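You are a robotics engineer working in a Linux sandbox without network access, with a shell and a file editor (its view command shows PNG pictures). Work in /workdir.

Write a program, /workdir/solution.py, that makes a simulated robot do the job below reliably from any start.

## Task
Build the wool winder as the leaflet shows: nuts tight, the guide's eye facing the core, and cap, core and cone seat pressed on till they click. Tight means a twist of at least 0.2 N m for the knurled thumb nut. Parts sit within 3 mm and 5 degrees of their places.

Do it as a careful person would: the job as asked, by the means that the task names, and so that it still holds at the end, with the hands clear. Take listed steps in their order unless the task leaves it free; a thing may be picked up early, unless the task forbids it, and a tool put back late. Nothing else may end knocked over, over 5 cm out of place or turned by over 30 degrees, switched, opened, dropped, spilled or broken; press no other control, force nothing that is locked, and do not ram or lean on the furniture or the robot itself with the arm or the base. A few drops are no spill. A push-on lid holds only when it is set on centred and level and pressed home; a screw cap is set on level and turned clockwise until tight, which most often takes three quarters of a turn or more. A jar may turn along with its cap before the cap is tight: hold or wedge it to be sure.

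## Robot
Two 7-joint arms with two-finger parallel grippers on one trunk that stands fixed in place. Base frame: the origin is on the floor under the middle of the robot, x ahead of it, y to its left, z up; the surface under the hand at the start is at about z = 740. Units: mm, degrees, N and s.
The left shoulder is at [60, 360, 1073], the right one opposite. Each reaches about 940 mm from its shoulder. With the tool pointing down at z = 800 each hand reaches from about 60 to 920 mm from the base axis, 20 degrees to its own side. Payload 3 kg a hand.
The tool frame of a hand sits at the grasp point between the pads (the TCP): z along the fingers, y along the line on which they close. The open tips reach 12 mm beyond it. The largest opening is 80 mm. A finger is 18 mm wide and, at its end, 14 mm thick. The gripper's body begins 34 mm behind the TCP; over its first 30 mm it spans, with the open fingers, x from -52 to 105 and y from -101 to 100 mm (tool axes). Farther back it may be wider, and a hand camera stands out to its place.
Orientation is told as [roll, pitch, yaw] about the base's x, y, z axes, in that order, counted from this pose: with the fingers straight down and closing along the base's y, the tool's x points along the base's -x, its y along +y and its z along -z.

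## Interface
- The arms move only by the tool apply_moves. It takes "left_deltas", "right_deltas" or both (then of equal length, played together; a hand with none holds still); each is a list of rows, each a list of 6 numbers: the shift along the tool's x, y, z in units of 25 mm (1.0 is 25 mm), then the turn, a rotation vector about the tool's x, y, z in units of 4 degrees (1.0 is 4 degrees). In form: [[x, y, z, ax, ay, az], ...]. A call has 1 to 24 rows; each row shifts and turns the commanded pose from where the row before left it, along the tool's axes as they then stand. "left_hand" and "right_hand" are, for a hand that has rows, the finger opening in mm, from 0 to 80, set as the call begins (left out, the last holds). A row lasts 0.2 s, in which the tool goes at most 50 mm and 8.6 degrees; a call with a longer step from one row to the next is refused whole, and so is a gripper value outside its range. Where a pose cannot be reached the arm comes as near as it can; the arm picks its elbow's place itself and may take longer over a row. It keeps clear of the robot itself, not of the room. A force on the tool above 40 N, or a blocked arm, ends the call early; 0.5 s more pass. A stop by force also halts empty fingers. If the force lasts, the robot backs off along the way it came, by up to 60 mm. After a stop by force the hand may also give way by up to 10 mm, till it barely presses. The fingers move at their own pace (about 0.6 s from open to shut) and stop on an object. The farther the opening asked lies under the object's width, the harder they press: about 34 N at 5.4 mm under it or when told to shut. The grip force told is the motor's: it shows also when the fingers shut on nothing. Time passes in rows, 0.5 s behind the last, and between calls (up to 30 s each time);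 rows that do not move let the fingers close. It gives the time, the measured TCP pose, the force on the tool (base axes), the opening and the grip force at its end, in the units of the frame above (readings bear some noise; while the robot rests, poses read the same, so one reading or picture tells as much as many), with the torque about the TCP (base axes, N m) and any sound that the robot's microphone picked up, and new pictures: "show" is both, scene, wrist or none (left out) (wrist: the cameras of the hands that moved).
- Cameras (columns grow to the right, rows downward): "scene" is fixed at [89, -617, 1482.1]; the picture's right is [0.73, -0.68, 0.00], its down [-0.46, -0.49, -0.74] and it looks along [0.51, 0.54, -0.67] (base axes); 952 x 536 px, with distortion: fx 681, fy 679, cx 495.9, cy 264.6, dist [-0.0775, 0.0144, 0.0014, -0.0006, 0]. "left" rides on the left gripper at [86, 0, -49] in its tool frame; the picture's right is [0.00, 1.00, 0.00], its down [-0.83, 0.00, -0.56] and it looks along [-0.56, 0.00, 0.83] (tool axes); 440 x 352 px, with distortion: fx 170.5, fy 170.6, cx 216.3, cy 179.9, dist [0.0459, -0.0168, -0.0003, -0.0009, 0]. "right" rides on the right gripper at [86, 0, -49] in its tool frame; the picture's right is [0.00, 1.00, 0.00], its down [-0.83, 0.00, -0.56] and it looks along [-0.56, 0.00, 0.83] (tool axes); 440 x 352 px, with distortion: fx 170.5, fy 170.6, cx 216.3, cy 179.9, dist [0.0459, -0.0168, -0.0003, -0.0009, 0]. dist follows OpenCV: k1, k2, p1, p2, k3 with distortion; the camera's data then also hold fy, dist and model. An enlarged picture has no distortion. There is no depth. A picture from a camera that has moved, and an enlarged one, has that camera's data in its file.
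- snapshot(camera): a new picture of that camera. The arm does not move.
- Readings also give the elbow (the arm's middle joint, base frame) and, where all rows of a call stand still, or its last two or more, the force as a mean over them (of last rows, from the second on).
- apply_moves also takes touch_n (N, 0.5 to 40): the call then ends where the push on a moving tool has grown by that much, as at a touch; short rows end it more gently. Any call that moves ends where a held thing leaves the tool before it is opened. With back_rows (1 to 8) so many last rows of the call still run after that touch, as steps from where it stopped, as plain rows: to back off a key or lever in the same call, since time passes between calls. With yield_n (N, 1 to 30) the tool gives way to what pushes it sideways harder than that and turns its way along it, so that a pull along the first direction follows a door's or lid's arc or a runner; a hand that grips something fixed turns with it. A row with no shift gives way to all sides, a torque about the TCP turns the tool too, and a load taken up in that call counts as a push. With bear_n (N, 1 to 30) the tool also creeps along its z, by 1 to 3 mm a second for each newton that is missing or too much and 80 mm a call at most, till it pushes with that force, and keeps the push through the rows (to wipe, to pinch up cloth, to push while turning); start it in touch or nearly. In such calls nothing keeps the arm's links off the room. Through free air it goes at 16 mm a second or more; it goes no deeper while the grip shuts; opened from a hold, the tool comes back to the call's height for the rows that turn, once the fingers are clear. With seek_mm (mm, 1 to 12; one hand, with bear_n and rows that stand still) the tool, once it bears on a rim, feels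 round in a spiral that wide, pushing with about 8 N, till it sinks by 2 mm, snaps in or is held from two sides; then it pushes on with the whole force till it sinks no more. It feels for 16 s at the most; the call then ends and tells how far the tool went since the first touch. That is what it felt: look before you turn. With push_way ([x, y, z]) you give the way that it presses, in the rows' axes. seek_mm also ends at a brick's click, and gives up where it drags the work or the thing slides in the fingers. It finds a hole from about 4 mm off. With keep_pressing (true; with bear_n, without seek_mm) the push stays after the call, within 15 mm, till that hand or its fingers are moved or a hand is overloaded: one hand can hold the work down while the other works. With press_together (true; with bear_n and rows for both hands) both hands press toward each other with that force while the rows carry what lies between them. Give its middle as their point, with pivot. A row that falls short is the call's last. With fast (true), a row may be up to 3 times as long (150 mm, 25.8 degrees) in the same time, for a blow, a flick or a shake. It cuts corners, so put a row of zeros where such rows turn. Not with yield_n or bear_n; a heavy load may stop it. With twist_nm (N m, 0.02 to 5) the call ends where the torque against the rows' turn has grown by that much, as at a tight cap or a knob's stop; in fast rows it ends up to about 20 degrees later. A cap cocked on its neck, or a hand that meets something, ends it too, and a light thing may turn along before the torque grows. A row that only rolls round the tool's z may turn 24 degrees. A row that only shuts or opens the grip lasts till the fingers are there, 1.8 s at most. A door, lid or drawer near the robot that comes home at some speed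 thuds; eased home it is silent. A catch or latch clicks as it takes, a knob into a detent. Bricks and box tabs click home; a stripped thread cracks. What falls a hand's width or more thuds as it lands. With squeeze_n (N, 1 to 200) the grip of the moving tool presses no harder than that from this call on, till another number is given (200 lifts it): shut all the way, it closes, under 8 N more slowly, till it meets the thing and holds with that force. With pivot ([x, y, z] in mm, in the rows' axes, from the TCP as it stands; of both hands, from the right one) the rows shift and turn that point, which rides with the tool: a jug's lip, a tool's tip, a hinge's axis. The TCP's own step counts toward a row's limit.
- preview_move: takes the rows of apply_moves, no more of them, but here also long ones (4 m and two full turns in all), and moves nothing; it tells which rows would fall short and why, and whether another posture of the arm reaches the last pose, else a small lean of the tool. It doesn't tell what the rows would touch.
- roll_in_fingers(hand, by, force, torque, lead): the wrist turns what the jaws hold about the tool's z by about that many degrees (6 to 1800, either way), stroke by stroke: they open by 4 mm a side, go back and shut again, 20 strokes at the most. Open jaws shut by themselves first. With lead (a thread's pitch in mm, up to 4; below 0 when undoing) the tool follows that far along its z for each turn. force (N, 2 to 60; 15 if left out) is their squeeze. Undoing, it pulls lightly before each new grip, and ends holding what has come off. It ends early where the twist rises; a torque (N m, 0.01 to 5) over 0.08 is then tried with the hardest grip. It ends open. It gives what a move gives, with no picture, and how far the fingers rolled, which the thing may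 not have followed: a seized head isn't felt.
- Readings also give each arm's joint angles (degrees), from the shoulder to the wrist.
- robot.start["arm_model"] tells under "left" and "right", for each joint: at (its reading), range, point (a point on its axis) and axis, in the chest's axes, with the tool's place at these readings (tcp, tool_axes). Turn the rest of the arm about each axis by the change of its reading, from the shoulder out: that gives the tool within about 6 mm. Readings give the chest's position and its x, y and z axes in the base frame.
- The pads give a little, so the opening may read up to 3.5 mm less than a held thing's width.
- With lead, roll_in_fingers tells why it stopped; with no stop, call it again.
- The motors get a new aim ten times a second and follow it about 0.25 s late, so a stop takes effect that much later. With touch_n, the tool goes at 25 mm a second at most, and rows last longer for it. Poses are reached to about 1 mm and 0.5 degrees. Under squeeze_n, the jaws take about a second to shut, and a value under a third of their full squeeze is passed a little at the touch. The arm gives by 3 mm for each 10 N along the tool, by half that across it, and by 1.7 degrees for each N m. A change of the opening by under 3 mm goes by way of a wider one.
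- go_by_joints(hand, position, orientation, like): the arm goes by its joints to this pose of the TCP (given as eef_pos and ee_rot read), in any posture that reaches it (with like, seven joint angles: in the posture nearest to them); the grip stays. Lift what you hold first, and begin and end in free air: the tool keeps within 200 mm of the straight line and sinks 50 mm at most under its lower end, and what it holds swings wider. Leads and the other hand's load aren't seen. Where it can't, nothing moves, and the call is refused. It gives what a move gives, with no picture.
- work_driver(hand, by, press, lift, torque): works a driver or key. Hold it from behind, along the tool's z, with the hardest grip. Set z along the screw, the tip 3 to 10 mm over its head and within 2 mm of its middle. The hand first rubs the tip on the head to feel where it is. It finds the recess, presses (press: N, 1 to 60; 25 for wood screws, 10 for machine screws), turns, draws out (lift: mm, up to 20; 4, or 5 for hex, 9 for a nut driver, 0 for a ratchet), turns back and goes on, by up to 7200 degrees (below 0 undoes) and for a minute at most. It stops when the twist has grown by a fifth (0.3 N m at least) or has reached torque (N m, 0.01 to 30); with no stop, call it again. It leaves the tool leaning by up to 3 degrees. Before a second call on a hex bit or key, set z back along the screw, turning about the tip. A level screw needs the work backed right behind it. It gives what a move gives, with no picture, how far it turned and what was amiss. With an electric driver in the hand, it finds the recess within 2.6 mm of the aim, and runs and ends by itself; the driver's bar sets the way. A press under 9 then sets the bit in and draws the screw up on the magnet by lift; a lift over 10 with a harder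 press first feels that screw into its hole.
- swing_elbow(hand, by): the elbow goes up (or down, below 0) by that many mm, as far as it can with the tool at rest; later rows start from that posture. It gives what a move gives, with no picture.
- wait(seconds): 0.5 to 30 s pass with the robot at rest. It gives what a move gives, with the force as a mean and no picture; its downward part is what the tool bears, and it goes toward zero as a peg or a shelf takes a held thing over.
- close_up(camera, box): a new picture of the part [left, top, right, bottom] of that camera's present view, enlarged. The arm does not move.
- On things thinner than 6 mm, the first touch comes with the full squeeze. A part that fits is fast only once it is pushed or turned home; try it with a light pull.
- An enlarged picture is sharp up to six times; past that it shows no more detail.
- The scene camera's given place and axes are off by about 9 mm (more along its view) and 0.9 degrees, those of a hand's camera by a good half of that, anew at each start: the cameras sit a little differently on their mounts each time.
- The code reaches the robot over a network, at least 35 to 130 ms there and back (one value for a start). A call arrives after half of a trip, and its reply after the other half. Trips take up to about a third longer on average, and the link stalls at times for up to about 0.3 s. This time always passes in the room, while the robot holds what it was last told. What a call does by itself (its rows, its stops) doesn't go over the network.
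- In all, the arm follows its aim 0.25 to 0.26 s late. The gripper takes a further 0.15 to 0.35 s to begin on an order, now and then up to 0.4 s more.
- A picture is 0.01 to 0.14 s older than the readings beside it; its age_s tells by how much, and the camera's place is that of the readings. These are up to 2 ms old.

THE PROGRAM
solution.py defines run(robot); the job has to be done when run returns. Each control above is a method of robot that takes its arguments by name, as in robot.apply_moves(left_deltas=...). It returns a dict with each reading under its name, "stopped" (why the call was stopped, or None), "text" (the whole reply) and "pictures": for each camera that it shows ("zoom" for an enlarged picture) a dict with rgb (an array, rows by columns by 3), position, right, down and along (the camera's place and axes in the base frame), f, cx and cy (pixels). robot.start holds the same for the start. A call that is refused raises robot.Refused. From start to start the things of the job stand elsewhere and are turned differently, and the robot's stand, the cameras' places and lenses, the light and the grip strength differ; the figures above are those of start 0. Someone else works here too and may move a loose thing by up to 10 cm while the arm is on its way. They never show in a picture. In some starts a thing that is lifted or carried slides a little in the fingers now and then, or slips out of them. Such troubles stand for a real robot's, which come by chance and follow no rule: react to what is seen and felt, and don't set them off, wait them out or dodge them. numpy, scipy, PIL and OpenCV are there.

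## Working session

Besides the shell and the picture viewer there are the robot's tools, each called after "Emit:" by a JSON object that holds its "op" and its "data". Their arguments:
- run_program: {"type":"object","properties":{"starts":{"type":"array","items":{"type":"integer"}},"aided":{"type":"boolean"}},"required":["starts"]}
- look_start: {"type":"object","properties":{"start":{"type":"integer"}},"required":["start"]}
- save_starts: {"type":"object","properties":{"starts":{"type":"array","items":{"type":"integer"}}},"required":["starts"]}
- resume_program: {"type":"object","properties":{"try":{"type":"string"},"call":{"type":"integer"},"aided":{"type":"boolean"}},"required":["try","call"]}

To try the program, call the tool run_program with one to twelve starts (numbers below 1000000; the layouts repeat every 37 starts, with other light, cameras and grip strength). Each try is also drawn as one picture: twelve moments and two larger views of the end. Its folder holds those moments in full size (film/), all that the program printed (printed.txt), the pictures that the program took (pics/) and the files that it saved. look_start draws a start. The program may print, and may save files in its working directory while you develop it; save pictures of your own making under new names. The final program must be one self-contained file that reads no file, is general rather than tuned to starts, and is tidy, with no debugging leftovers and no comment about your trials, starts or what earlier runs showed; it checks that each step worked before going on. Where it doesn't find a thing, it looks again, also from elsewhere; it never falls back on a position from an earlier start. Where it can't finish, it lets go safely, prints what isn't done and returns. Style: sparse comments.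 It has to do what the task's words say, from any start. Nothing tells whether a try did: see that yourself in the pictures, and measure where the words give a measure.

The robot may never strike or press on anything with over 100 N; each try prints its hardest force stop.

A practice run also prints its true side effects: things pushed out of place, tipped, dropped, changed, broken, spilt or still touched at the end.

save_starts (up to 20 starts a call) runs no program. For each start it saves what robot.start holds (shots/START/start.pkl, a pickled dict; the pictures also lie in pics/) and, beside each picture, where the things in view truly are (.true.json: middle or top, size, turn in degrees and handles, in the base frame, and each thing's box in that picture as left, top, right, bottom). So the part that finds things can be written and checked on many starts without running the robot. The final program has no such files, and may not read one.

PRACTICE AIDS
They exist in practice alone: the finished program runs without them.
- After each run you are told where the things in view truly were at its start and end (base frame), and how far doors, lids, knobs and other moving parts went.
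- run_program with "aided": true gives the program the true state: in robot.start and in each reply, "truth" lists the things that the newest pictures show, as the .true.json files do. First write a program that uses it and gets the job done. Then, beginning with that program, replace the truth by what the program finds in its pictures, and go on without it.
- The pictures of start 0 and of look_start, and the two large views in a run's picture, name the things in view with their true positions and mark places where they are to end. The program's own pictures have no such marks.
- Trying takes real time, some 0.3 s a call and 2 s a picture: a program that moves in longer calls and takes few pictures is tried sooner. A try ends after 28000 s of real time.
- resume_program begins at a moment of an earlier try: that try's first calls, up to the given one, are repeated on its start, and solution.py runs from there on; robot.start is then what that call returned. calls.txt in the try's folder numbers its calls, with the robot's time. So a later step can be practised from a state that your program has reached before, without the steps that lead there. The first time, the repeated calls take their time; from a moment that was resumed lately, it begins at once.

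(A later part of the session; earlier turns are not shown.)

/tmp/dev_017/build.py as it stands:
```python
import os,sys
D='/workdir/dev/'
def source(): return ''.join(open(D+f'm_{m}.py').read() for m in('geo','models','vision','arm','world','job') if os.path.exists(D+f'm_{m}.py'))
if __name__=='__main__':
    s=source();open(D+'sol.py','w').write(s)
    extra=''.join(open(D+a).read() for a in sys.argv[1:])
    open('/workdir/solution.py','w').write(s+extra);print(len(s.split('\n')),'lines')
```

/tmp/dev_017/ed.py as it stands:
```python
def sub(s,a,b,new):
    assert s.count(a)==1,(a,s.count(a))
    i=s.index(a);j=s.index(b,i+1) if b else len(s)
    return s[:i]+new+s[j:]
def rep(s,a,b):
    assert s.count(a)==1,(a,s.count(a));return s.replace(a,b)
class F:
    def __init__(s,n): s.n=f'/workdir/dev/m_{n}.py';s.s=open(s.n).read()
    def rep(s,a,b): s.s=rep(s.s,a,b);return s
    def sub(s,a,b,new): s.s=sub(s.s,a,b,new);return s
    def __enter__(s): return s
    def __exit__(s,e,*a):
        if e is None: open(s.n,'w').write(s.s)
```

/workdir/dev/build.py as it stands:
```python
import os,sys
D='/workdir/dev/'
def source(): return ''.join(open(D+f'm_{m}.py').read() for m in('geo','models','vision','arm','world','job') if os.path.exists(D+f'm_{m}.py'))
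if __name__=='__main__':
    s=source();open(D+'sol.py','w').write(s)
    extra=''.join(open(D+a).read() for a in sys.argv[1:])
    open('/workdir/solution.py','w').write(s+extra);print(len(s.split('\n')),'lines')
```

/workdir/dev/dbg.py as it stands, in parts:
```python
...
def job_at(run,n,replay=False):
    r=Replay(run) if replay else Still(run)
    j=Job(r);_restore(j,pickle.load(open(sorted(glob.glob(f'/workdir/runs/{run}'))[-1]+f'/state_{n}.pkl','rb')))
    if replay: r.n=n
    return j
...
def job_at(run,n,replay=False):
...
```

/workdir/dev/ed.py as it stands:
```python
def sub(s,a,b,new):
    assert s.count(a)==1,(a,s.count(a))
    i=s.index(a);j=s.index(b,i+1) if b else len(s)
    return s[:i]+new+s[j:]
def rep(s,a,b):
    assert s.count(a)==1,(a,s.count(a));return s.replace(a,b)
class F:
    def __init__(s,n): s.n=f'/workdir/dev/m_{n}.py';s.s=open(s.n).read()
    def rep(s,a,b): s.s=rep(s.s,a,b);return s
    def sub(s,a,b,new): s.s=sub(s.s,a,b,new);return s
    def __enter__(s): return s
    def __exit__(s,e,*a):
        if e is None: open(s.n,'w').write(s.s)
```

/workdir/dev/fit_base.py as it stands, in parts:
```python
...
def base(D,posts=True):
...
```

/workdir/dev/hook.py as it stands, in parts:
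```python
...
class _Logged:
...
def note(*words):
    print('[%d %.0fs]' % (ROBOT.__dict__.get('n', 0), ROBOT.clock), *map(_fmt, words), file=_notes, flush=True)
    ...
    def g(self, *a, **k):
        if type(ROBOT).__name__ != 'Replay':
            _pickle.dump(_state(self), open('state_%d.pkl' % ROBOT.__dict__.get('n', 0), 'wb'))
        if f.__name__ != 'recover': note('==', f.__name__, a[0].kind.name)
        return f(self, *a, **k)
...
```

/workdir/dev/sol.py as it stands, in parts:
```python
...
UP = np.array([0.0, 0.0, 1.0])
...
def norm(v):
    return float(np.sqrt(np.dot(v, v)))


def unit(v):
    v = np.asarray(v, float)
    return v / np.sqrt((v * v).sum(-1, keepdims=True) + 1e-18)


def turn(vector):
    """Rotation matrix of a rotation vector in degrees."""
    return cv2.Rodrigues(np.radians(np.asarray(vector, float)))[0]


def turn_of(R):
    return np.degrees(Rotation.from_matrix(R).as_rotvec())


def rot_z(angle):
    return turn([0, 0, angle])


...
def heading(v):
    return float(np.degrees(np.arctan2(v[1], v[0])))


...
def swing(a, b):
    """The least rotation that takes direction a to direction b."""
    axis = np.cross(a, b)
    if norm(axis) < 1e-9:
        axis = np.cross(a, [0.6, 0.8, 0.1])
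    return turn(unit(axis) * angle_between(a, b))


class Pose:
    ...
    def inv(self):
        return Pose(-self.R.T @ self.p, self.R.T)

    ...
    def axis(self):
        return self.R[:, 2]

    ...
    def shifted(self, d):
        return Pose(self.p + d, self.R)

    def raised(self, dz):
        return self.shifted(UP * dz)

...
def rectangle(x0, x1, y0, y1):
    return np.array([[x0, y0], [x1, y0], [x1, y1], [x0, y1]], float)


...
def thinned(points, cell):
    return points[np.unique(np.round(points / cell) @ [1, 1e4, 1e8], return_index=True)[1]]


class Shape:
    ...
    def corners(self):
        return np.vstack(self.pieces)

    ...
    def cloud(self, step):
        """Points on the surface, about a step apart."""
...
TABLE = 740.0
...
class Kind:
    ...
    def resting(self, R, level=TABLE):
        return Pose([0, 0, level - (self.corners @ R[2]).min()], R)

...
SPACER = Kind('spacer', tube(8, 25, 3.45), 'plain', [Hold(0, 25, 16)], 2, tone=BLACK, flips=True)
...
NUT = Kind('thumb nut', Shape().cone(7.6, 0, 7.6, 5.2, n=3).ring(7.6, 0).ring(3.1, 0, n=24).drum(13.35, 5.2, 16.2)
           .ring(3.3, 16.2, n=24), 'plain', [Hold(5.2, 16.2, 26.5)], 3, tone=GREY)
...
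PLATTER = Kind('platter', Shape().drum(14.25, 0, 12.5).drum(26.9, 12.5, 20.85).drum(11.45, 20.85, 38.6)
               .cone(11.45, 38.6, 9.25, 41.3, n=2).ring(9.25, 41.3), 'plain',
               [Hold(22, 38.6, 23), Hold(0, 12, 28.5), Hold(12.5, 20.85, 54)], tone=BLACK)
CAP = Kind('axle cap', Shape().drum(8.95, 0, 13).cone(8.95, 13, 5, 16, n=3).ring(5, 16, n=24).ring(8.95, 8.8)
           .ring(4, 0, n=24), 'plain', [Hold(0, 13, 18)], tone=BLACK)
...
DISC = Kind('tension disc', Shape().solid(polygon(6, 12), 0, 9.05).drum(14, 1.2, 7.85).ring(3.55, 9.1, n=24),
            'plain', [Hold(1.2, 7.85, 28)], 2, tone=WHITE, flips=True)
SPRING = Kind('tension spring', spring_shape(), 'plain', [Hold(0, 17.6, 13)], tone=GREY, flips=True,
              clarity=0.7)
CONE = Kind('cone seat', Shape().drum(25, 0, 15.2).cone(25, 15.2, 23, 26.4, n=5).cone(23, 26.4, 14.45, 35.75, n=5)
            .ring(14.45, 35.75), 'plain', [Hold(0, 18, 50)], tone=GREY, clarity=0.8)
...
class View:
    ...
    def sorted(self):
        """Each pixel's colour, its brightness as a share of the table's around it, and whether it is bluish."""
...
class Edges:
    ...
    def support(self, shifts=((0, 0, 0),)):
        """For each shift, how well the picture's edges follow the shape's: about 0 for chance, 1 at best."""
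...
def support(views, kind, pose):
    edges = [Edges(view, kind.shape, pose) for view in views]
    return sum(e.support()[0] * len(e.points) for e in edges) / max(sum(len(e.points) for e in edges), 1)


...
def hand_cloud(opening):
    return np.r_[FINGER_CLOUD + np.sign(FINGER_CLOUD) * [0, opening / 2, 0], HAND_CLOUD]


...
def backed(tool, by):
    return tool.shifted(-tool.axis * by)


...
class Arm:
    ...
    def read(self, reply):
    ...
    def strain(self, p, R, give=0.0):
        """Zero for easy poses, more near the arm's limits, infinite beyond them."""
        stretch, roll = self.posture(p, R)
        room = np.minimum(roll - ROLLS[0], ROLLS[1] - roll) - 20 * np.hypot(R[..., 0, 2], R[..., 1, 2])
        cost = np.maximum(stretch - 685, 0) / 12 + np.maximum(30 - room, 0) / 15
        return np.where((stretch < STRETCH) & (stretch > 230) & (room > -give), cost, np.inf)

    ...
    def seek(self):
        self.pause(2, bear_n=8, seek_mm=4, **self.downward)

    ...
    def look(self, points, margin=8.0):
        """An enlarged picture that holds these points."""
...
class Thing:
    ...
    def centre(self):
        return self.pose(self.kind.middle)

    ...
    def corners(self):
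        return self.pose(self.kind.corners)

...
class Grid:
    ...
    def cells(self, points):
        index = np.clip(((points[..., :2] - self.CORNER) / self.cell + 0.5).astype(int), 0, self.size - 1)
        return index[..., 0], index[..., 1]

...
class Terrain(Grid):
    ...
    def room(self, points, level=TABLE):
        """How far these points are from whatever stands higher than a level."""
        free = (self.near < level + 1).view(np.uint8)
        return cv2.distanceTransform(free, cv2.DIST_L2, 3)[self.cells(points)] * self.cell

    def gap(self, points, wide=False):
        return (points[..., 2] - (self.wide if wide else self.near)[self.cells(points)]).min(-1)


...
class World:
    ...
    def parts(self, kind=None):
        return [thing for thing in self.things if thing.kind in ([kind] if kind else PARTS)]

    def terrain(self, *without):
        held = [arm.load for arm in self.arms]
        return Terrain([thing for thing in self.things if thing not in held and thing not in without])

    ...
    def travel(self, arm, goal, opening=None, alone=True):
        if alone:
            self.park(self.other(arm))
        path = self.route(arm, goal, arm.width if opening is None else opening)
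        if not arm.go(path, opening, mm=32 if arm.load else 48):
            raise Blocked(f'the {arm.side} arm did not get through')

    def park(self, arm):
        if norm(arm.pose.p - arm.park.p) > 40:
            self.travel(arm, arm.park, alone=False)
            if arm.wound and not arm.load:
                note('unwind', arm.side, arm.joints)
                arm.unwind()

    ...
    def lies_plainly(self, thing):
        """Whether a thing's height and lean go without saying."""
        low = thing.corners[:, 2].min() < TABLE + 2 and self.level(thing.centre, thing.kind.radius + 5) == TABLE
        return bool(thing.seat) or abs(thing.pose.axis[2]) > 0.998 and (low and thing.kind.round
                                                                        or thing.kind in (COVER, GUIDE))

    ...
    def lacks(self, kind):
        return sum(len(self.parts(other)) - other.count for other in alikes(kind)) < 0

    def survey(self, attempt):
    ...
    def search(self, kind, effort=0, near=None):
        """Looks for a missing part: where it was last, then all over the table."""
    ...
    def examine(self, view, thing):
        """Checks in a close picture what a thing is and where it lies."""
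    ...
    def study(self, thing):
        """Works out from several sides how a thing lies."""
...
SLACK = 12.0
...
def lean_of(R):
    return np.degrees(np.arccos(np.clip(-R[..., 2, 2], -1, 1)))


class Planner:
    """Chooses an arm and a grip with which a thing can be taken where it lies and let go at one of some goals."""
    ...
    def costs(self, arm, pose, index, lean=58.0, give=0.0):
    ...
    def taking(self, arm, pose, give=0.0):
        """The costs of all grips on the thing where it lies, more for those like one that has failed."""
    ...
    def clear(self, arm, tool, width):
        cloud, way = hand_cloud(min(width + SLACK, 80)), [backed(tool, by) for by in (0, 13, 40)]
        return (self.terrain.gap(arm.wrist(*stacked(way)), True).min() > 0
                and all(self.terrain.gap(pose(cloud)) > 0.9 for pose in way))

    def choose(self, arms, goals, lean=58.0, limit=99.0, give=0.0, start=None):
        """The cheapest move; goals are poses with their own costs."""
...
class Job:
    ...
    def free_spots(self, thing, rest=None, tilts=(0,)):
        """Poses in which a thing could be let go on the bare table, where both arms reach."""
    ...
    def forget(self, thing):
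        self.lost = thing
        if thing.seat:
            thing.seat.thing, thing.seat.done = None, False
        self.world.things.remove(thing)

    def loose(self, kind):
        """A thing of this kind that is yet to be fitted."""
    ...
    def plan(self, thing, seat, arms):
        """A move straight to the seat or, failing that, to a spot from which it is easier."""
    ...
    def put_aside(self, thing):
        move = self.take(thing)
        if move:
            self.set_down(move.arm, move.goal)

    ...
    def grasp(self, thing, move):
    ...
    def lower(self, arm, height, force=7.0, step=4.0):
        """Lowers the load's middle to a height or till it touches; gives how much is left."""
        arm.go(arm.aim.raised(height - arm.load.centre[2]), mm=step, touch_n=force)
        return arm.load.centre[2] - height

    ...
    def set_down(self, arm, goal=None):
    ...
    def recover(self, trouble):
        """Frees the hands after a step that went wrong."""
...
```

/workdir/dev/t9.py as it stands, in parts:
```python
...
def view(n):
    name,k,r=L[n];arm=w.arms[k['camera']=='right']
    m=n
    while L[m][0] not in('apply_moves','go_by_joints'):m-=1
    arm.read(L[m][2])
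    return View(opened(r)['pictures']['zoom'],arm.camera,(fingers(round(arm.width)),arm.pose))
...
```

```bash
cd /workdir/dev; mkdir -p bak036 && cp m_*.py bak036/; cat > /tmp/e.py <<'EOF'
from ed import F
with F('arm') as f:
    f.rep("rectangle(-56, -23, -17, 17), -90, -50)", "rectangle(-56, -23, -17, 17), -90, -44)")
with F('world') as f:
    f.rep("if not clash and score > least and self.lacks(kind):", "if not clash and score > least * kind.clarity and self.lacks(kind):")
with F('job') as f:
    f.rep("""            toll = bool(tilt) * (0.06 + 0.005 * min(norm(turn_of(found.R @ pose.R.T)), 20))
""", """            deeper = abs((found(kind.middle) - pose(kind.middle)) @ unit(pose(kind.middle) - view.pose.p))
            toll = 0.06 + 0.005 * min(norm(turn_of(found.R @ pose.R.T)), 20) + deeper * (1 - kind.clarity) / 15
""")
    f.rep("fits.append((support([view], kind, found) * shown ** 0.5 - toll, found))", "fits.append((support([view], kind, found) * shown ** 0.5 - toll * bool(tilt), found))")
    f.rep("""            left = self.lower(arm, middle - 1.5 * (not seat.drop)) - 1.5 * (not seat.drop)
            note('  lowered', left, 'force', arm.force, 'off', (thing.pose.p - goal.p)[:2])
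            if left < depth:
                return
            arm.seek()
            before, left = left, thing.centre[2] - middle
            note('  sought', left, 'force', arm.force, 'off', (thing.pose.p - goal.p)[:2], arm.text.split('\\n')[0][:150])
            if norm((thing.pose.p - goal.p)[:2]) > 5.8:
                break
""", """            before = left = self.lower(arm, middle - 1.5 * (not seat.drop)) - 1.5 * (not seat.drop)
            note('  lowered', left, 'force', arm.force, 'off', (thing.pose.p - goal.p)[:2])
            if left >= depth:
                arm.seek()
                left = thing.centre[2] - middle
                note('  sought', left, 'force', arm.force, 'off', (thing.pose.p - goal.p)[:2], arm.text.split('\\n')[0][:150])
            if norm((thing.pose.p - goal.p)[:2]) > 4.5:  # it has slid off beside its pin
                break
""")
    f.rep('''@functools.lru_cache(None)
def grips_of(kind, twist):''', '''def endwise_grips(kind):
    """Grips on the two ends of a small round part, for when it has rolled up against something."""
    rows, radius = [], kind.corners[:, 0].max()
    for angle, off, end in itertools.product(range(0, 360, 15), (0, -4, 4, -7, 7), (90, -90)):
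        R = rot_z(angle) @ turn([end, 0, 0])
        rows.append((kind.middle + R @ [off, 0, min(radius - 14, -3)], R, kind.height, 5 + abs(off) / 4))
    return tuple(map(np.array, zip(*rows)))


@functools.lru_cache(None)
def grips_of(kind, twist):''')
    f.rep("    cloud, columns = thinned(kind.cloud, 4.5), []\n", "    cloud, columns = thinned(kind.cloud, 4.5), [endwise_grips(kind)] if kind in SMALL else []\n")
    f.rep("if kind in (SPACER, CAP, SPRING, NUT) else spots", "if kind in SMALL else spots")
with F('models') as f:
    f.rep("ROUND_PLAIN = (SPACER, NUT, PLATTER, CAP, DISC, SPRING, CONE)\n", "SMALL = (SPACER, CAP, SPRING, NUT)\nROUND_PLAIN = (*SMALL, PLATTER, DISC, CONE)\n")
EOF
PYTHONPATH=. python /tmp/e.py; python build.py hook.py
cat > /tmp/o2.py <<'EOF'
import glob,re,numpy as np
out=[]
for f in sorted(glob.glob('/workdir/runs/0[23][0-9]_*/notes.txt')):
    if int(f.split('/')[3][:3])<24: continue
    for l in open(f):
        m=re.search(r'== fit (.*)',l)
        if m: kind=m.group(1)
        m=re.search(r'(lowered|sought) (-?[0-9.]+) .*off \[([^\]]*)\]',l)
        if m and np.linalg.norm(np.array(m.group(3).split(),float))>3.4: print(f.split('/')[3],l.split()[0],kind,m.group(1),m.group(2),round(np.linalg.norm(np.array(m.group(3).split(),float)),1))
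EOF
python /tmp/o2.py
cat > t10.py <<'EOF'
from dbg import *
j=job_at('036_start32',442);w=j.world
for c,ax in (([516.5,-111.4,746.6],[0.45,0.85,0]),([515.2,-111.1,746.2],[0.4,0.87,0]),([515.6,-111.6,746.2],[0.62,0.75,0]),([517.8,-112.1,746.6],[0.5,0.8,0])):
    R=swing(UP,unit(np.array(ax,float)));t=Thing(SPRING,Pose(np.array(c)-R@SPRING.middle,R));w.things.append(t)
    print(w.base.pose.inv(np.array(c)), w.base.pose.R.T@unit(np.array(ax,float)))
    t0=time.time();m=j.plan(t,j.seats[14],w.arms)
    print(m and (m.arm.side,m.width,m.grip.inv.p,lean_of((t.pose@m.grip.inv).R),m.goal.p,m.goal.axis),time.time()-t0)
    w.things.remove(t)
EOF
export OMP_NUM_THREADS=1 OPENBLAS_NUM_THREADS=1; python t10.py
```

```text
2448 lines
024_start39 [329 crank sought 36.97 10.5
025_start48 [401 crank lowered 21.63 3.9
026_start55 [90 spacer sought -0.96 3.9
027_start90 [363 crank sought 11.35 3.6
027_start90 [368 crank sought -1.37 3.7
029_start26 [143 gear cover sought 3.47 6.4
034_start62 [419 tension spring sought -0.06 3.4
036_start32 [373 tension spring lowered -1.41 4.8
036_start32 [413 tension spring sought -0.45 5.5
[ 162.53 -105.49    6.59] [-0.88  0.47 -0.  ]
None 4.558196067810059
[ 162.23 -106.79    6.19] [-0.91  0.42 -0.  ]
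None 4.871762275695801
[ 162.73 -106.39    6.19] [-0.77  0.64 -0.  ]
None 4.699689149856567
[ 163.22 -104.19    6.59] [-0.85  0.53 -0.  ]
None 4.95818305015564
```

```bash
cd /workdir/dev; cat > /tmp/e.py <<'EOF'
from ed import F
with F('job') as f:
    f.rep('''    rows, radius = [], kind.corners[:, 0].max()
    for angle, off, end in itertools.product(range(0, 360, 15), (0, -4, 4, -7, 7), (90, -90)):
        R = rot_z(angle) @ turn([end, 0, 0])
        rows.append((kind.middle + R @ [off, 0, min(radius - 14, -3)], R, kind.height, 5 + abs(off) / 4))
''', '''    rows, depth = [], min(kind.corners[:, 0].max() - 14.5, -3)
    for angle, end, skew, off in itertools.product(range(0, 360, 20), (90, -90), range(-30, 31, 10), (0, -4, 4, -7, 7)):
        R = rot_z(angle) @ turn([end, 0, 0]) @ rot_z(skew)
        if np.ptp(kind.corners @ R[:, 1]) < kind.height + 5:  # the pads will set it straight
            rows.append((kind.middle + R @ [off, 0, depth], R, kind.height, 5 + abs(off) / 4 + abs(skew) / 10))
''')
EOF
PYTHONPATH=. python /tmp/e.py; python build.py hook.py; export OMP_NUM_THREADS=1 OPENBLAS_NUM_THREADS=1; python t10.py; python - <<'EOF'
from sol import *
for k in SMALL: print(k.name,len(grips_of(k,0).p),len(endwise_grips(k)[0]))
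EOF
```

```text
2449 lines
[ 162.53 -105.49    6.59] [-0.88  0.47 -0.  ]
None 4.965341567993164
[ 162.23 -106.79    6.19] [-0.91  0.42 -0.  ]
None 4.743068218231201
[ 162.73 -106.39    6.19] [-0.77  0.64 -0.  ]
None 4.967953443527222
[ 163.22 -104.19    6.59] [-0.85  0.53 -0.  ]
None 4.721750974655151
spacer 27948 1260
axle cap 27132 1260
tension spring 21948 1260
thumb nut 23532 540
```

```bash
cd /workdir/dev; cat > t11.py <<'EOF'
from dbg import *
j=job_at('036_start32',442);w=j.world
c,ax=[516.5,-111.4,746.6],[0.45,0.85,0]
R=swing(UP,unit(np.array(ax,float)));t=Thing(SPRING,Pose(np.array(c)-R@SPRING.middle,R));w.things.append(t)
print([(x.kind.name,x.centre.round()) for x in w.things if norm(x.centre-t.centre)<200])
P=Planner(w,t);g=P.grips;n=1260
for arm in w.arms:
    p,Rr=t.pose(g.p[:n]),t.pose.R@g.R[:n]
    up=np.flatnonzero(lean_of(Rr)<35)
    cost=P.costs(arm,t.pose,up)[0];tk=P.taking(arm,t.pose)[0][up]
    print(arm.side,len(up),np.isfinite(arm.strain(p[up],Rr[up])).sum(),np.isfinite(cost).sum(),np.isfinite(tk).sum())
    rows=[]
    for i,cc in zip(up,tk):
        tool=t.pose@Pose(g.p[i],g.R[i]);cloud=hand_cloud(g.width[i]+SLACK)
        pts=tool(cloud);gap=pts[:,2]-P.terrain.near[P.terrain.cells(pts)]
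        rows.append((gap.min(),cc,lean_of(tool.R),w.base.pose.inv(tool.p),cloud[gap.argmin()],w.base.pose.inv(pts[gap.argmin()]),P.clear(arm,tool,g.width[i])))
    for r in sorted(rows,key=lambda r:-r[0])[:6]: print(*[np.round(x,1) for x in r])
EOF
export OMP_NUM_THREADS=1 OPENBLAS_NUM_THREADS=1; python t11.py
```

```text
[('base', array([597., -40., 780.])), ('gear cover', array([622.,   3., 780.])), ('core', array([622., -48., 848.])), ('orange gear', array([622., -46., 776.])), ('yellow gear', array([622., -10., 765.])), ('tension disc', array([ 557., -136.,  768.])), ('tension disc', array([ 558., -136.,  777.])), ('thumb nut', array([ 476., -231.,  748.])), ('white gear', array([622.,  49., 776.])), ('platter', array([622., -48., 807.])), ('spacer', array([622., -99., 765.])), ('thumb nut', array([ 622., -100.,  791.])), ('tension spring', array([ 516., -111.,  747.]))]
left 280 275 2 2Traceback (most recent call last):
  File "/workdir/dev/t11.py", line 17, in <module>
    for r in sorted(rows,key=lambda r:-r[0])[:6]: print(*[np.round(x,1) for x in r])
                                                          ~~~~~~~~^^^^^
    return _wrapfunc(a, 'round', decimals=decimals, out=out)
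    return _wrapit(obj, method, *args, **kwds)
    result = getattr(arr, method)(*args, **kwds)
numpy._core._exceptions._UFuncOutputCastingError: Cannot cast ufunc 'multiply' output from dtype('float64') to dtype('bool') with casting rule 'same_kind'
```

```bash
cd /workdir/dev; sed -i 's/np.round(x,1)/np.round(x*1.0,1)/' t11.py; export OMP_NUM_THREADS=1 OPENBLAS_NUM_THREADS=1; python t11.py | tail -14
```

```text
left 280 275 2 2
-2.6 inf 12.1 [ 160.9 -113.8   13. ] [ 9.  29.3 12. ] [ 132.  -116.1   -2.6] 0.0
-2.6 inf 12.1 [ 160.9 -113.8   13. ] [ -9.  -29.3  12. ] [ 132.  -116.1   -2.6] 0.0
-2.8 inf 12.1 [ 161.9 -110.9   13.6] [ 9.  29.3 12. ] [ 134.4 -118.4   -2.8] 0.0
-2.8 inf 12.1 [ 161.9 -110.9   13.6] [ -9.  -29.3  12. ] [ 134.4 -118.4   -2.8] 0.0
-3.3 inf 12.1 [ 162.1 -113.8   13.1] [ 9.  29.3 12. ] [ 134.6 -121.3   -3.4] 0.0
-3.3 inf 12.1 [ 162.1 -113.8   13.1] [ -9.  -29.3  12. ] [ 134.6 -121.3   -3.4] 0.0
right 280 265 2 2
-2.6 inf 12.1 [ 160.9 -113.8   13. ] [ 9.  29.3 12. ] [ 132.  -116.1   -2.6] 0.0
-2.6 inf 12.1 [ 160.9 -113.8   13. ] [ -9.  -29.3  12. ] [ 132.  -116.1   -2.6] 0.0
-2.8 inf 12.1 [ 161.9 -110.9   13.6] [ 9.  29.3 12. ] [ 134.4 -118.4   -2.8] 0.0
-2.8 inf 12.1 [ 161.9 -110.9   13.6] [ -9.  -29.3  12. ] [ 134.4 -118.4   -2.8] 0.0
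-3.3 inf 12.1 [ 162.1 -113.8   13.1] [ 9.  29.3 12. ] [ 134.6 -121.3   -3.4] 0.0
-3.3 inf 12.1 [ 162.1 -113.8   13.1] [ -9.  -29.3  12. ] [ 134.6 -121.3   -3.4] 0.0
```

```bash
cd /workdir/dev; sed -i 's/itertools.product(range(0, 360, 20), (90, -90), range(-30/itertools.product(range(0, 360, 15), (90, -90), range(-30/' m_job.py; python build.py hook.py; sed -i 's/R=swing(UP,unit(np.array(ax,float)));/R=swing(UP,unit(np.array(ax,float)));R=R@rot_z(heading(R[2]));/; s/n=1260/n=1680/' t10.py t11.py; export OMP_NUM_THREADS=1 OPENBLAS_NUM_THREADS=1; python t11.py | tail -7; python t10.py
```

```text
2449 lines
right 350 335 4 4
2.6 0.9 0.0 [ 162.7 -109.5   14.5] [ -9.  -29.3  12. ] [191.6 -99.4   2.6] 1.0
2.6 0.1 0.0 [ 162.8 -112.5   14.5] [ -9.  -29.3  12. ] [ 191.7 -102.3    2.6] 1.0
-0.7 0.9 0.0 [ 161.6 -112.4   14.5] [102.3 -23.  -44. ] [152.6  -8.   58.5] 0.0
-0.7 inf 0.0 [ 162.7 -109.5   14.5] [109.1 -23.  -44. ] [135.4  -1.3  58.5] 0.0
-0.7 inf 0.0 [ 162.8 -112.5   14.5] [111.2 -18.4 -44. ] [140.1  -2.1  58.5] 0.0
-3.8 inf 15.0 [ 160.7 -114.    12.6] [ -9.  -29.3  12. ] [ 132.2 -115.7   -3.8] 0.0
[ 162.53 -105.49    6.59] [-0.88  0.47 -0.  ]
('right', np.float64(17.6), array([ 7.95, -6.06,  5.3 ]), np.float64(0.0), array([ 448.8 , -120.  ,  746.55]), array([-1.,  0., -0.])) 1.5008065700531006
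[ 162.23 -106.79    6.19] [-0.91  0.42 -0.  ]
('right', np.float64(17.6), array([ 7.95, -3.46,  6.8 ]), np.float64(0.0), array([ 448.8 , -120.  ,  746.55]), array([-1.,  0., -0.])) 1.310978651046753
[ 162.73 -106.39    6.19] [-0.77  0.64 -0.  ]
None 5.022971153259277
[ 163.22 -104.19    6.59] [-0.85  0.53 -0.  ]
None 5.052734375
```

```bash
cd /workdir/dev; cat build.py; cat > exp8.py <<'EOF'
exec(open('/workdir/dev/hook.py').read())
EOF
cat hook.py > exp8.py; cat >> exp8.py <<'EOF'

_build = Job.build
def _edge(self):
    w = self.world; w.survey(0); rnd = np.random.default_rng(int(w.base.pose.p[0] * 10))
    def moved(thing, goals):
        for _ in range(2):
            if not w.lies_plainly(thing) and not thing.views and not w.study(thing): return note('exp: no study')
            move = Planner(w, thing).choose(w.arms, goals)
            if not move: return note('exp: no move')
            w.travel(move.arm, backed(thing.pose @ move.grip.inv, 42), 50)
            if w.examine(move.arm.look(thing.corners, 13), thing):
                move = Planner(w, thing).choose([move.arm], goals)
                if move:
                    self.grasp(thing, move); self.set_down(move.arm, move.goal); return True
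    for kind in (SPRING, CAP, SPACER):
        try:
            thing = self.loose(kind); rest = turn([0, 90, 0])
            if not moved(thing, self.free_spots(thing, rest, (0,))): 
                if not moved(thing, self.free_spots(thing, rest, (-12, 12))): continue
            skew, goals, terrain = rnd.uniform(-22, 22), [], w.terrain(thing, w.base)
            for x, (y, s), flip in itertools.product(range(-60, 250, 30), ((-94.8, -1), (44.3, 1)), (0, 180)):
                pose = kind.resting(rot_z(skew + flip) @ rest, 0); pose = pose.shifted(-pose(kind.middle) * [1, 1, 0])
                pose = w.base.pose @ pose.shifted((x, y + s * (abs(pose(kind.corners)[:, 1]).max() + 1.5), 0))
                if terrain.room(pose(kind.middle)[None])[0] > 45: goals.append((pose, 0))
            note('exp: skew', kind.name, skew, len(goals))
            if moved(thing, goals):
                note('exp: at edge', w.base.pose.inv(thing.centre)); self.forget(thing); self.lost = None
                w.search(kind, near=thing.centre)
        except Trouble as e:
            note('exp TROUBLE', repr(e)); self.recover(e)
    note('exp: done')
    for kind in (SPRING, CAP, SPACER):
        for _ in range(6):
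            try:
                lying = [t for t in w.parts(kind) if abs(t.pose.axis[2]) < 0.9]
                if w.lacks(kind): w.search(kind); continue
                if not lying: break
                self.tries = 3; note('== aside', kind.name, w.base.pose.inv(lying[0].centre), w.base.pose.R.T @ lying[0].pose.axis); self.put_aside(lying[0])
            except Trouble as e:
                note('TROUBLE', repr(e)); self.recover(e)
                for a in w.arms:
                    if a.load: self.set_down(a)
                if self.lost: t, self.lost = self.lost, None; w.search(t.kind, near=t.centre)
    for a in w.arms: w.park(a)
Job.build = _edge
EOF
python build.py exp8.py
```

```text
import os,sys
D='/workdir/dev/'
def source(): return ''.join(open(D+f'm_{m}.py').read() for m in('geo','models','vision','arm','world','job') if os.path.exists(D+f'm_{m}.py'))
if __name__=='__main__':
    s=source();open(D+'sol.py','w').write(s)
    extra=''.join(open(D+a).read() for a in sys.argv[1:])
    open('/workdir/solution.py','w').write(s+extra);print(len(s.split('\n')),'lines')
2449 lines
```

Emit:
{"op": "run_program", "data": {"starts": [32,3,14]}}

```text
start 32: the program ran to its end; ended at 261 s after 150 calls; force stops 0; side effects: none; picture: runs/037_start32/film.png
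truly, at the start (base frame, mm): large white gear middle [406.0, 145.0, 762.0], turned -65.0 degrees; yellow gear middle [519.0, 195.0, 751.0], turned 24.0 degrees; small orange gear middle [471.0, 297.0, 762.0], turned -177.0 degrees; black spacer middle [476.0, 401.0, 752.0], turned -6.0 degrees; black spacer middle [820.0, 273.0, 752.0], turned 40.0 degrees; gear cover middle [739.0, 283.0, 757.0], turned -99.0 degrees; red crank middle [664.0, -183.0, 768.0], turned -36.0 degrees; black platter middle [416.0, -396.0, 760.0], turned 2.0 degrees; yarn guide middle [694.0, -412.0, 807.0], turned -1.0 degrees; white tension disc middle [715.0, 25.0, 744.0], turned -8.0 degrees; white tension disc middle [729.0, -96.0, 744.0], turned -80.0 degrees; tension spring middle [861.0, -356.0, 749.0], turned 111.0 degrees; black axle cap middle [748.0, -179.0, 748.0], turned -141.0 degrees; teal core middle [407.0, -169.0, 781.0], turned -168.0 degrees; knurled thumb nut middle [472.0, -155.0, 748.0], turned -56.0 degrees; knurled thumb nut middle [768.0, -29.0, 748.0], turned 174.0 degrees
truly, at the end (base frame, mm): 
cpu 51 s, clock 261 s

start 3: the program ran to its end; ended at 128 s after 81 calls; force stops 0; side effects: none; picture: runs/037_start3/film.png
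truly, at the start (base frame, mm): large white gear middle [744.0, 240.0, 762.0], turned 151.0 degrees; yellow gear middle [546.0, 447.0, 751.0], turned -30.0 degrees; small orange gear middle [603.0, 521.0, 762.0], turned 108.0 degrees; black spacer middle [680.0, 405.0, 752.0], turned -13.0 degrees; black spacer middle [608.0, 474.0, 752.0], turned -73.0 degrees; gear cover middle [767.0, 439.0, 757.0], turned -92.0 degrees; red crank middle [613.0, -21.0, 773.0], turned -144.0 degrees; black platter middle [469.0, -110.0, 760.0], turned 140.0 degrees; yarn guide middle [761.0, -176.0, 807.0], turned -2.0 degrees; white tension disc middle [545.0, -100.0, 744.0], turned 67.0 degrees; white tension disc middle [419.0, -6.0, 744.0], turned 141.0 degrees; tension spring middle [721.0, 15.0, 749.0], turned 134.0 degrees; black axle cap middle [617.0, -83.0, 748.0], turned 5.0 degrees; teal core middle [450.0, 65.0, 781.0], turned -66.0 degrees; knurled thumb nut middle [414.0, 279.0, 748.0], turned 30.0 degrees; knurled thumb nut middle [626.0, 419.0, 748.0], turned -29.0 degrees
truly, at the end (base frame, mm): large white gear middle [744.0, 240.0, 762.0], turned 151.0 degrees; yellow gear middle [546.0, 447.0, 751.0], turned -30.0 degrees; small orange gear middle [603.0, 521.0, 762.0], turned 108.0 degrees; black spacer middle [442.0, 203.0, 752.0], turned -141.0 degrees; black spacer middle [608.0, 474.0, 752.0], turned -73.0 degrees; gear cover middle [767.0, 439.0, 757.0], turned -92.0 degrees; red crank middle [613.0, -21.0, 773.0], turned -144.0 degrees; black platter middle [469.0, -110.0, 760.0], turned 140.0 degrees; yarn guide middle [761.0, -176.0, 807.0], turned -2.0 degrees; white tension disc middle [545.0, -100.0, 744.0], turned 67.0 degrees; white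 tension disc middle [419.0, -6.0, 744.0], turned 141.0 degrees; tension spring middle [721.0, 15.0, 749.0], turned 134.0 degrees; black axle cap middle [617.0, -83.0, 748.0], turned 5.0 degrees; teal core middle [450.0, 65.0, 781.0], turned -66.0 degrees; knurled thumb nut middle [414.0, 279.0, 748.0], turned 30.0 degrees; knurled thumb nut middle [626.0, 419.0, 748.0], turned -29.0 degrees
cpu 17 s, clock 128 s

start 14: the program ran to its end; ended at 121 s after 90 calls; force stops 0; side effects: none; picture: runs/037_start14/film.png
truly, at the start (base frame, mm): large white gear middle [936.0, 287.0, 762.0], turned 98.0 degrees; yellow gear middle [471.0, 344.0, 751.0], turned -85.0 degrees; small orange gear middle [651.0, 364.0, 762.0], turned -145.0 degrees; black spacer middle [489.0, 178.0, 752.0], turned 98.0 degrees; black spacer middle [888.0, 391.0, 752.0], turned -131.0 degrees; gear cover middle [795.0, 262.0, 757.0], turned -90.0 degrees; red crank middle [770.0, -232.0, 764.0], turned 123.0 degrees; black platter middle [525.0, -86.0, 760.0], turned 103.0 degrees; yarn guide middle [846.0, -373.0, 807.0], turned 0.0 degrees; white tension disc middle [776.0, -425.0, 744.0], turned 16.0 degrees; white tension disc middle [524.0, -224.0, 744.0], turned -50.0 degrees; tension spring middle [826.0, -138.0, 749.0], turned -165.0 degrees; black axle cap middle [692.0, -248.0, 748.0], turned -155.0 degrees; teal core middle [685.0, -321.0, 781.0], turned 88.0 degrees; knurled thumb nut middle [716.0, 282.0, 748.0], turned 47.0 degrees; knurled thumb nut middle [775.0, -62.0, 748.0], turned 38.0 degrees
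truly, at the end (base frame, mm): large white gear middle [936.0, 287.0, 762.0], turned 98.0 degrees; yellow gear middle [471.0, 344.0, 751.0], turned -85.0 degrees; small orange gear middle [651.0, 364.0, 762.0], turned -145.0 degrees; black spacer middle [395.0, 143.0, 752.0], turned 81.0 degrees; black spacer middle [888.0, 391.0, 752.0], turned -131.0 degrees; gear cover middle [795.0, 262.0, 757.0], turned -90.0 degrees; red crank middle [770.0, -232.0, 764.0], turned 123.0 degrees; black platter middle [525.0, -86.0, 760.0], turned 103.0 degrees; yarn guide middle [846.0, -373.0, 807.0], turned 0.0 degrees; white tension disc middle [776.0, -425.0, 744.0], turned 16.0 degrees; white tension disc middle [524.0, -224.0, 744.0], turned -50.0 degrees; tension spring middle [826.0, -138.0, 749.0], turned -165.0 degrees; black axle cap middle [692.0, -248.0, 748.0], turned -155.0 degrees; teal core middle [685.0, -321.0, 781.0], turned 88.0 degrees; knurled thumb nut middle [716.0, 282.0, 748.0], turned 47.0 degrees; knurled thumb nut middle [775.0, -62.0, 748.0], turned 38.0 degrees
cpu 16 s, clock 121 s
```

```bash
cd /workdir; for s in 32 3 14; do echo "--- $s"; cut -c1-170 runs/037_start$s/notes.txt | sed -E 's/ +/ /g' | head -60; done
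```

```text
--- 32
[35 49s] study ((crank 0.77)) [ 664.08 -183.56 767.63] [-0.11 0.07 0.99]
[35 49s] exp: no move
[35 49s] exp: no move
[35 49s] exp: no move
[35 49s] exp: no move
[35 49s] exp: no move
[40 61s] examine spacer ((spacer 0.8) (axle cap 0.21) (tension spring 0.22)) [-2.4 -0.16 -0.19]
[42 61s] grasp left spacer tcp in part [-7. 0. 28.] lean 24.0 roll (612.07 9.81) q7 28.8
[45 66s] shut 15.2 error [ 2.48 1.95 -1.6 ] force [-0.1 0.2 0. ]
[48 74s] load (0.86 0.46) [ 1.03 -0.55 0.61] [-0.02 -0.05 0.01]
[51 77s] set down spacer [401.37 259.08 751.76]
[53 80s] exp: skew spacer -21.42 22
[57 88s] study ((spacer 0.59)) [401.57 255.92 745.21] [ 0.86 -0.5 0.01]
[57 88s] exp: no move
[57 88s] exp: done
[57 88s] == aside spacer [-205.31 -220.63 5.02] [0.5 0.86 0.01]
[61 96s] examine spacer ((spacer 0.87)) [-0.1 0.24 0.59]
[63 96s] grasp left spacer tcp in part [10. -0. 19.] lean 0.77 roll (298.86 -12.76) q7 -36.4
[66 102s] shut 14.3 error [0.4 1.87 0.28] force [0.3 0.1 0. ]
[68 107s] load (0.63 0.85) [ 1.95 -0.24 -2.97] [-0. 0.62 0.32]
[72 111s] set down spacer [438.98 39.81 747.56]
[74 114s] == aside spacer [ 10.88 -183.71 7.81] [-0. -1. -0.]
[80 125s] study ((spacer 0.53)) [437.48 38.93 745.63] [-1. -0.05 -0. ]
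[84 132s] examine spacer ((spacer 0.69)) [ 0.09 -0.51 0.22]
[86 132s] grasp right spacer tcp in part [10. 0. 7.] lean 0.36 roll (478.83 46.01) q7 63.3
[90 140s] shut 14.4 error [ 0.48 -0.44 -0.02] force [ 0.3 0.2 -0.5]
[92 141s] load (0.07 0.64) [-1.01 -0.18 5.7 ] [-0.03 -6.93 0.38]
[96 145s] set down spacer [439.9 40.76 746.09]
[98 148s] == aside spacer [ 9.93 -182.79 7.81] [-0. -1. -0.]
[109 174s] study () None None
[109 174s] TROUBLE Trouble('the spacer could not be taken')
[109 174s] search spacer 0
[116 187s] study ((spacer 0.67) (axle cap 0.03) (tension spring 0.4)) [396.43 79.54 745.45] [ 1. -0.06 -0.01]
[116 187s] == aside spacer [ -28.95 -226.17 5.26] [ 0.06 1. -0.01]
[116 187s] drag spacer right [396.43 79.54 753.58] [ 31.82 -31.82 0. ]
[121 206s] TROUBLE Trouble('the spacer could not be taken')
[121 206s] search spacer 0
[131 229s] study ((spacer 0.52) (axle cap 0.25) (tension spring 0.3) (spacer 0.61) (axle cap 0.17) (tension spring 0.39)) [419.2 60.08 745.66] [-1. -0.02 0.03]
[131 229s] == aside spacer [ -9.44 -203.45 5.48] [ 0.01 -1. 0.03]
[135 236s] examine spacer ((spacer 0.44)) [-0.02 0.27 0.41]
[137 236s] grasp right spacer tcp in part [10. -0. 25.] lean 49.12 roll (421.04 -73.9) q7 -95.9
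[140 242s] shut 14.5 error [ 1.86 0.37 -0.53] force [0. 0.5 0.5]
[142 246s] load (0.72 0.89) [ 2.46 0.13 -1.42] [-0.07 3.71 0.06]
[146 250s] set down spacer [440.76 39.87 753.51]
[149 256s] unwind right (-143.6 39.9 128.8 148.4 -33.8 63.7 9.3)
--- 3
[36 57s] study ((crank 0.68)) [612.68 -20.92 771.65] [0.23 0.18 0.96]
[36 57s] exp: no move
[36 57s] exp: no move
[36 57s] exp: no move
[36 57s] exp: no move
[36 57s] exp: no move
[42 68s] examine spacer ((spacer 0.89) (axle cap 0.09) (tension spring 0.2)) [ 0.58 -0.39 -0.03]
[46 68s] grasp left spacer tcp in part [-7. 0. 28.] lean 24.0 roll (475.58 -6.92) q7 26.1
[49 73s] shut 14.4 error [ 0.22 -0.34 0.32] force [-0.5 -0.1 0. ]
[52 82s] load (0.86 0.45) [ 0.71 -0.34 -0.14] [ 0.05 0.02 -0.02]
[56 86s] set down spacer [440.23 200.59 750.16]
[58 88s] exp: skew spacer -15.02 26
[62 96s] study ((spacer 0.81)) [443.03 198.56 747.1 ] [-1. 0.01 -0.02]
[62 96s] exp: no move
[62 96s] exp: done
[62 96s] == aside spacer [ 52.66 -178.63 7.32] [-0.01 -1. -0.02]
[66 104s] examine spacer ((spacer 0.84)) [-0.06 0.04 -0.08]
[69 104s] grasp left spacer tcp in part [10. 0. 19.] lean 25.07 roll (295.4 46.97) q7 111.0
[72 109s] shut 13.8 error [-0.76 -0.03 -0.95] force [-0.9 0. -0.3]
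[74 113s] load (0.71 0.56) [-0.28 0.63 -0.54] [0.27 0. 0.58]
[77 116s] set down spacer [440.05 201.26 754.22]
[80 122s] unwind left (-119.5 72.0 115.4 145.3 -59.5 89.0 29.5)
--- 14
[35 43s] study ((crank 0.76)) [ 770.09 -232.15 764.41] [ 0.21 -0.33 0.92]
[35 43s] exp: no move
[35 43s] exp: no move
[35 43s] exp: no move
[35 43s] exp: no move
[35 43s] exp: no move
[40 57s] examine spacer ((spacer 0.88) (axle cap 0.08) (tension spring 0.18)) [ 0.19 -0.7 0.04]
[54 57s] grasp left spacer tcp in part [-4. 0. 31.] lean 32.0 roll (329.93 56.18) q7 51.7
[57 64s] shut 15.1 error [ 0.26 3.66 -1.49] force [-1.4 0.2 -0.6]
[59 68s] load (0.89 0.82) [ 0.17 -0.19 0.4 ] [ 0.15 -0.35 -0.09]
[63 72s] set down spacer [479.76 79.85 750.31]
[65 74s] exp: skew spacer 21.89 22
[70 86s] study ((spacer 0.8)) [480.08 78.64 747.29] [-1. 0.03 -0.02]
[70 86s] exp: no move
[70 86s] exp: done
[70 86s] == aside spacer [ 22.35 -192.09 7.33] [-0.03 -1. -0.02]
[75 96s] examine spacer ((spacer 0.82)) [-0.16 -0.02 -0.14]
[77 96s] grasp left spacer tcp in part [10. 0. 1.] lean 44.1 roll (585.25 22.96) q7 39.3
[80 102s] shut 14.3 error [ 1.45 -1.72 -1.33] force [-1. -0.4 0.2]
[82 106s] load (0.95 0.89) [ 0.28 -0.07 -0.68] [ 0.5 -0.12 -0.5 ]
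[86 110s] set down spacer [399.07 140.45 753.9 ]
[89 116s] unwind left (-129.7 53.7 118.5 146.6 -47.4 73.7 19.7)
```

```bash
cd /workdir/dev; ls ../runs/037_start32/*.pkl; cat > t12.py <<'EOF'
from dbg import *
j=job_at('037_start32',109);w=j.world
for c,ax in (([401.57,255.92,745.21],[0.86,-0.5,0.01]),([437.48,38.93,745.63],[-1,-0.05,0]),([396.43,79.54,745.45],[1,-0.06,-0.01]),([419.2,60.08,745.66],[-1,-0.02,0.03])):
  for dz in (0,1.2,2.4):
    R=swing(UP,unit(np.array(ax,float)));R=R@rot_z(heading(R[2]));t=Thing(SPACER,Pose(np.array(c)+UP*dz-R@SPACER.middle,R));w.things.append(t)
    t0=time.time();m=j.plan(t,None,w.arms)
    print(c,dz,m and (m.arm.side,m.width,m.grip.inv.p,round(lean_of((t.pose@m.grip.inv).R)),m.goal and (m.goal.p,m.goal.axis)),round(time.time()-t0,1))
    w.things.remove(t)
EOF
export OMP_NUM_THREADS=1 OPENBLAS_NUM_THREADS=1; python t12.py; grep -h -E "study.*(spacer|spring|cap)" ../runs/0[23][0-9]_*/notes.txt | grep -oE "\[ *[0-9.]+ +-?[0-9.]+ +74[0-9.]+ *\] \[.*\]" | awk '{gsub(/[][]/," ");  if ($6<0.3 && $6>-0.3) print $3}' | sort -n | tr '\n' ' '
```

```text
../runs/037_start32/log.pkl
../runs/037_start32/state_109.pkl
../runs/037_start32/state_121.pkl
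[401.57, 255.92, 745.21] 0 ('left', np.float64(16.0), array([10., -0., 19.]), 1, (array([452.5,  40. , 748. ]), array([-1.,  0., -0.]))) 4.3
[401.57, 255.92, 745.21] 1.2 ('left', np.float64(16.0), array([10.,  0.,  1.]), 46, (array([402.25, -61.3 , 766.12]), array([-0.18,  0.1 , -0.98]))) 1.4
[401.57, 255.92, 745.21] 2.4 ('left', np.float64(16.0), array([10.,  0.,  1.]), 46, (array([402.25, -61.3 , 766.12]), array([-0.18,  0.1 , -0.98]))) 1.0
[437.48, 38.93, 745.63] 0 ('left', np.float64(16.0), array([10., -0., 19.]), 0, (array([452.5,  40. , 748. ]), array([-1.,  0., -0.]))) 4.0
[437.48, 38.93, 745.63] 1.2 ('left', np.float64(16.0), array([10.,  0.,  1.]), 45, (array([442.25,  38.7 , 766.12]), array([-0.18,  0.1 , -0.98]))) 1.0
[437.48, 38.93, 745.63] 2.4 ('left', np.float64(16.0), array([10.,  0.,  1.]), 45, (array([442.25,  38.7 , 766.12]), array([-0.18,  0.1 , -0.98]))) 1.0
[396.43, 79.54, 745.45] 0 None 7.5
[396.43, 79.54, 745.45] 1.2 ('left', np.float64(16.0), array([10.,  0.,  1.]), 44, (array([400.  , -62.6 , 766.12]), array([ 0.  ,  0.21, -0.98]))) 0.9
[396.43, 79.54, 745.45] 2.4 ('left', np.float64(16.0), array([10.,  0.,  1.]), 44, (array([400.  , -62.6 , 766.12]), array([ 0.  ,  0.21, -0.98]))) 1.0
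[419.2, 60.08, 745.66] 0 ('left', np.float64(16.0), array([10., -0., 25.]), 48, (array([420.  , -57.4 , 741.66]), array([-0.  , -0.21,  0.98]))) 1.0
[419.2, 60.08, 745.66] 1.2 ('left', np.float64(16.0), array([10., -0., 25.]), 48, (array([420.  , -57.4 , 741.66]), array([-0.  , -0.21,  0.98]))) 1.0
[419.2, 60.08, 745.66] 2.4 ('left', np.float64(16.0), array([10., -0., 25.]), 48, (array([420.  , -57.4 , 741.66]), array([-0.  , -0.21,  0.98]))) 1.1
744.53 745. 745.21 745.45 745.63 745.66 745.7 745.86 745.93 746.2 746.26 746.53 746.67 746.71 746.77 746.82 746.99 747.01 747.1 747.29 747.47 747.47 748.29 748.33 748.65 748.68 748.7 748.72 748.76 748.86 748.92 749.35 
```

```bash
cd /workdir/dev; cat > /tmp/e.py <<'EOF'
from ed import F
with F('job') as f:
    f.rep('''        planner = Planner(self.world, thing)
        move = seat and''', '''        thing.pose = thing.pose.raised(max(TABLE - thing.corners[:, 2].min(), 0))
        planner = Planner(self.world, thing)
        move = seat and''')
EOF
PYTHONPATH=. python /tmp/e.py
python - <<'EOF'
s=open('exp8.py').read()
s=s.replace("rest = turn([0, 90, 0])","rest = turn([0, -90, 0])")
s=s.replace("""            if not moved(thing, self.free_spots(thing, rest, (0,))): 
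                if not moved(thing, self.free_spots(thing, rest, (-12, 12))): continue
""","""            if not moved(thing, [(g.raised(5), c) for g, c in self.free_spots(thing, rest, (0,))]): continue
            self.forget(thing); self.lost = None; w.search(kind, near=thing.centre)
            thing = min(w.parts(kind), key=lambda t: abs(t.pose.axis[2]))
""")
s=s.replace("            move = Planner(w, thing).choose(w.arms, goals)\n","            thing.pose = thing.pose.raised(max(TABLE - thing.corners[:, 2].min(), 0))\n            move = Planner(w, thing).choose(w.arms, goals)\n")
s=s.replace("                move = Planner(w, thing).choose([move.arm], goals)\n","                thing.pose = thing.pose.raised(max(TABLE - thing.corners[:, 2].min(), 0))\n                move = Planner(w, thing).choose([move.arm], goals)\n")
s=s.replace("max() + 1.5), 0))","max() + 2.0), 0))")
open('exp8.py','w').write(s)
EOF
python build.py exp8.py
cat > t13.py <<'EOF'
from dbg import *
j=job_at('037_start32',109);w=j.world
for kind in (SPRING,CAP,SPACER):
    rest=turn([0,-90,0])
    t=w.parts(kind)[0]
    m=Planner(w,t).choose(w.arms,[(g.raised(5),c) for g,c in j.free_spots(t,rest,(0,))]);print(kind.name,m and (m.grip.inv.p,m.goal.p))
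    if not m: continue
    t.pose=m.goal.raised(-5);t.pose=t.pose@Pose(R=rot_z(heading(t.pose.R[2])))
    for skew in (0,10,20):
        goals,terrain=[],w.terrain(t,w.base)
        for x,(y,s),flip in itertools.product(range(-60,250,30),((-94.8,-1),(44.3,1)),(0,180)):
            pose=kind.resting(rot_z(skew+flip)@rest,0);pose=pose.shifted(-pose(kind.middle)*[1,1,0])
            pose=w.base.pose@pose.shifted((x,y+s*(abs(pose(kind.corners)[:,1]).max()+2),0))
            if terrain.room(pose(kind.middle)[None])[0]>45: goals.append((pose,0))
        m=Planner(w,t).choose(w.arms,goals);print(' ',skew,len(goals),m and (m.width,m.grip.inv.p,w.base.pose.inv(m.goal(kind.middle))))
EOF
export OMP_NUM_THREADS=1 OPENBLAS_NUM_THREADS=1; python t13.py
```

```text
2450 lines
tension spring None
axle cap None
spacer None
```

```bash
cd /workdir/dev; python - <<'EOF'
s=open('t13.py').read()
s=s.replace("    t=w.parts(kind)[0]\n","    t=w.parts(kind)[0];t.pose=j.free_spots(t)[0][0]\n")
s=s.replace("[(g.raised(5),c) for g,c in j.free_spots(t,rest,(0,))]","[(g.raised(3),c) for g,c in j.free_spots(t,rest,(-24,24))]")
s=s.replace("t.pose=m.goal.raised(-5);","t.pose=j.free_spots(t,rest)[0][0];")
open('t13.py','w').write(s)
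EOF
export OMP_NUM_THREADS=1 OPENBLAS_NUM_THREADS=1; python t13.py
```

```text
tension spring (array([ 0.,  0., 19.]), array([446.96,  24.02, 748.98]))
  0 22 (np.float64(17.6), array([ 7.95, -7.  ,  8.8 ]), array([-30.  ,  52.85,   6.55]))
  10 22 (np.float64(17.6), array([ 7.95, -7.  ,  8.8 ]), array([90.  , 54.28,  6.55]))
  20 22 (np.float64(17.6), array([7.95, 6.89, 7.58]), array([90.  , 55.46,  6.55]))
axle cap (array([-0.,  0., 18.]), array([446.33,  -3.65, 751.18]))
  0 22 (np.float64(16.0), array([5.55, 7.  , 8.  ]), array([90.  , 55.25,  8.95]))
  10 22 (np.float64(16.0), array([5.55, 7.  , 8.  ]), array([-60.  ,  56.5 ,   8.95]))
  20 22 (np.float64(16.0), array([ 5.55, -0.  ,  8.  ]), array([90.  , 57.45,  8.95]))
spacer (array([-0., -0., 22.]), array([380.  , -71.42, 750.31]))
  0 22 (np.float64(25.0), array([ 6.5, -4. , 12.5]), array([ 120. , -104.8,    8. ]))
  10 22 (np.float64(25.0), array([ 6.5 , -3.94, 13.19]), array([ -30.  , -106.85,    8.  ]))
  20 22 (np.float64(25.0), array([ 6.5 , -3.94, 13.19]), array([ 150.  , -108.59,    8.  ]))
```

```bash
cd /workdir/dev; python - <<'EOF'
s=open('exp8.py').read()
s=s.replace("""            if not moved(thing, [(g.raised(5), c) for g, c in self.free_spots(thing, rest, (0,))]): continue
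""","""            lay = lambda: moved(thing, [(g.raised(3), c) for g, c in self.free_spots(thing, rest, (-24, 24))])
            if not lay():
                self.put_aside(thing)
                if not lay(): continue
""")
open('exp8.py','w').write(s)
EOF
python build.py exp8.py
```

```text
2450 lines
```

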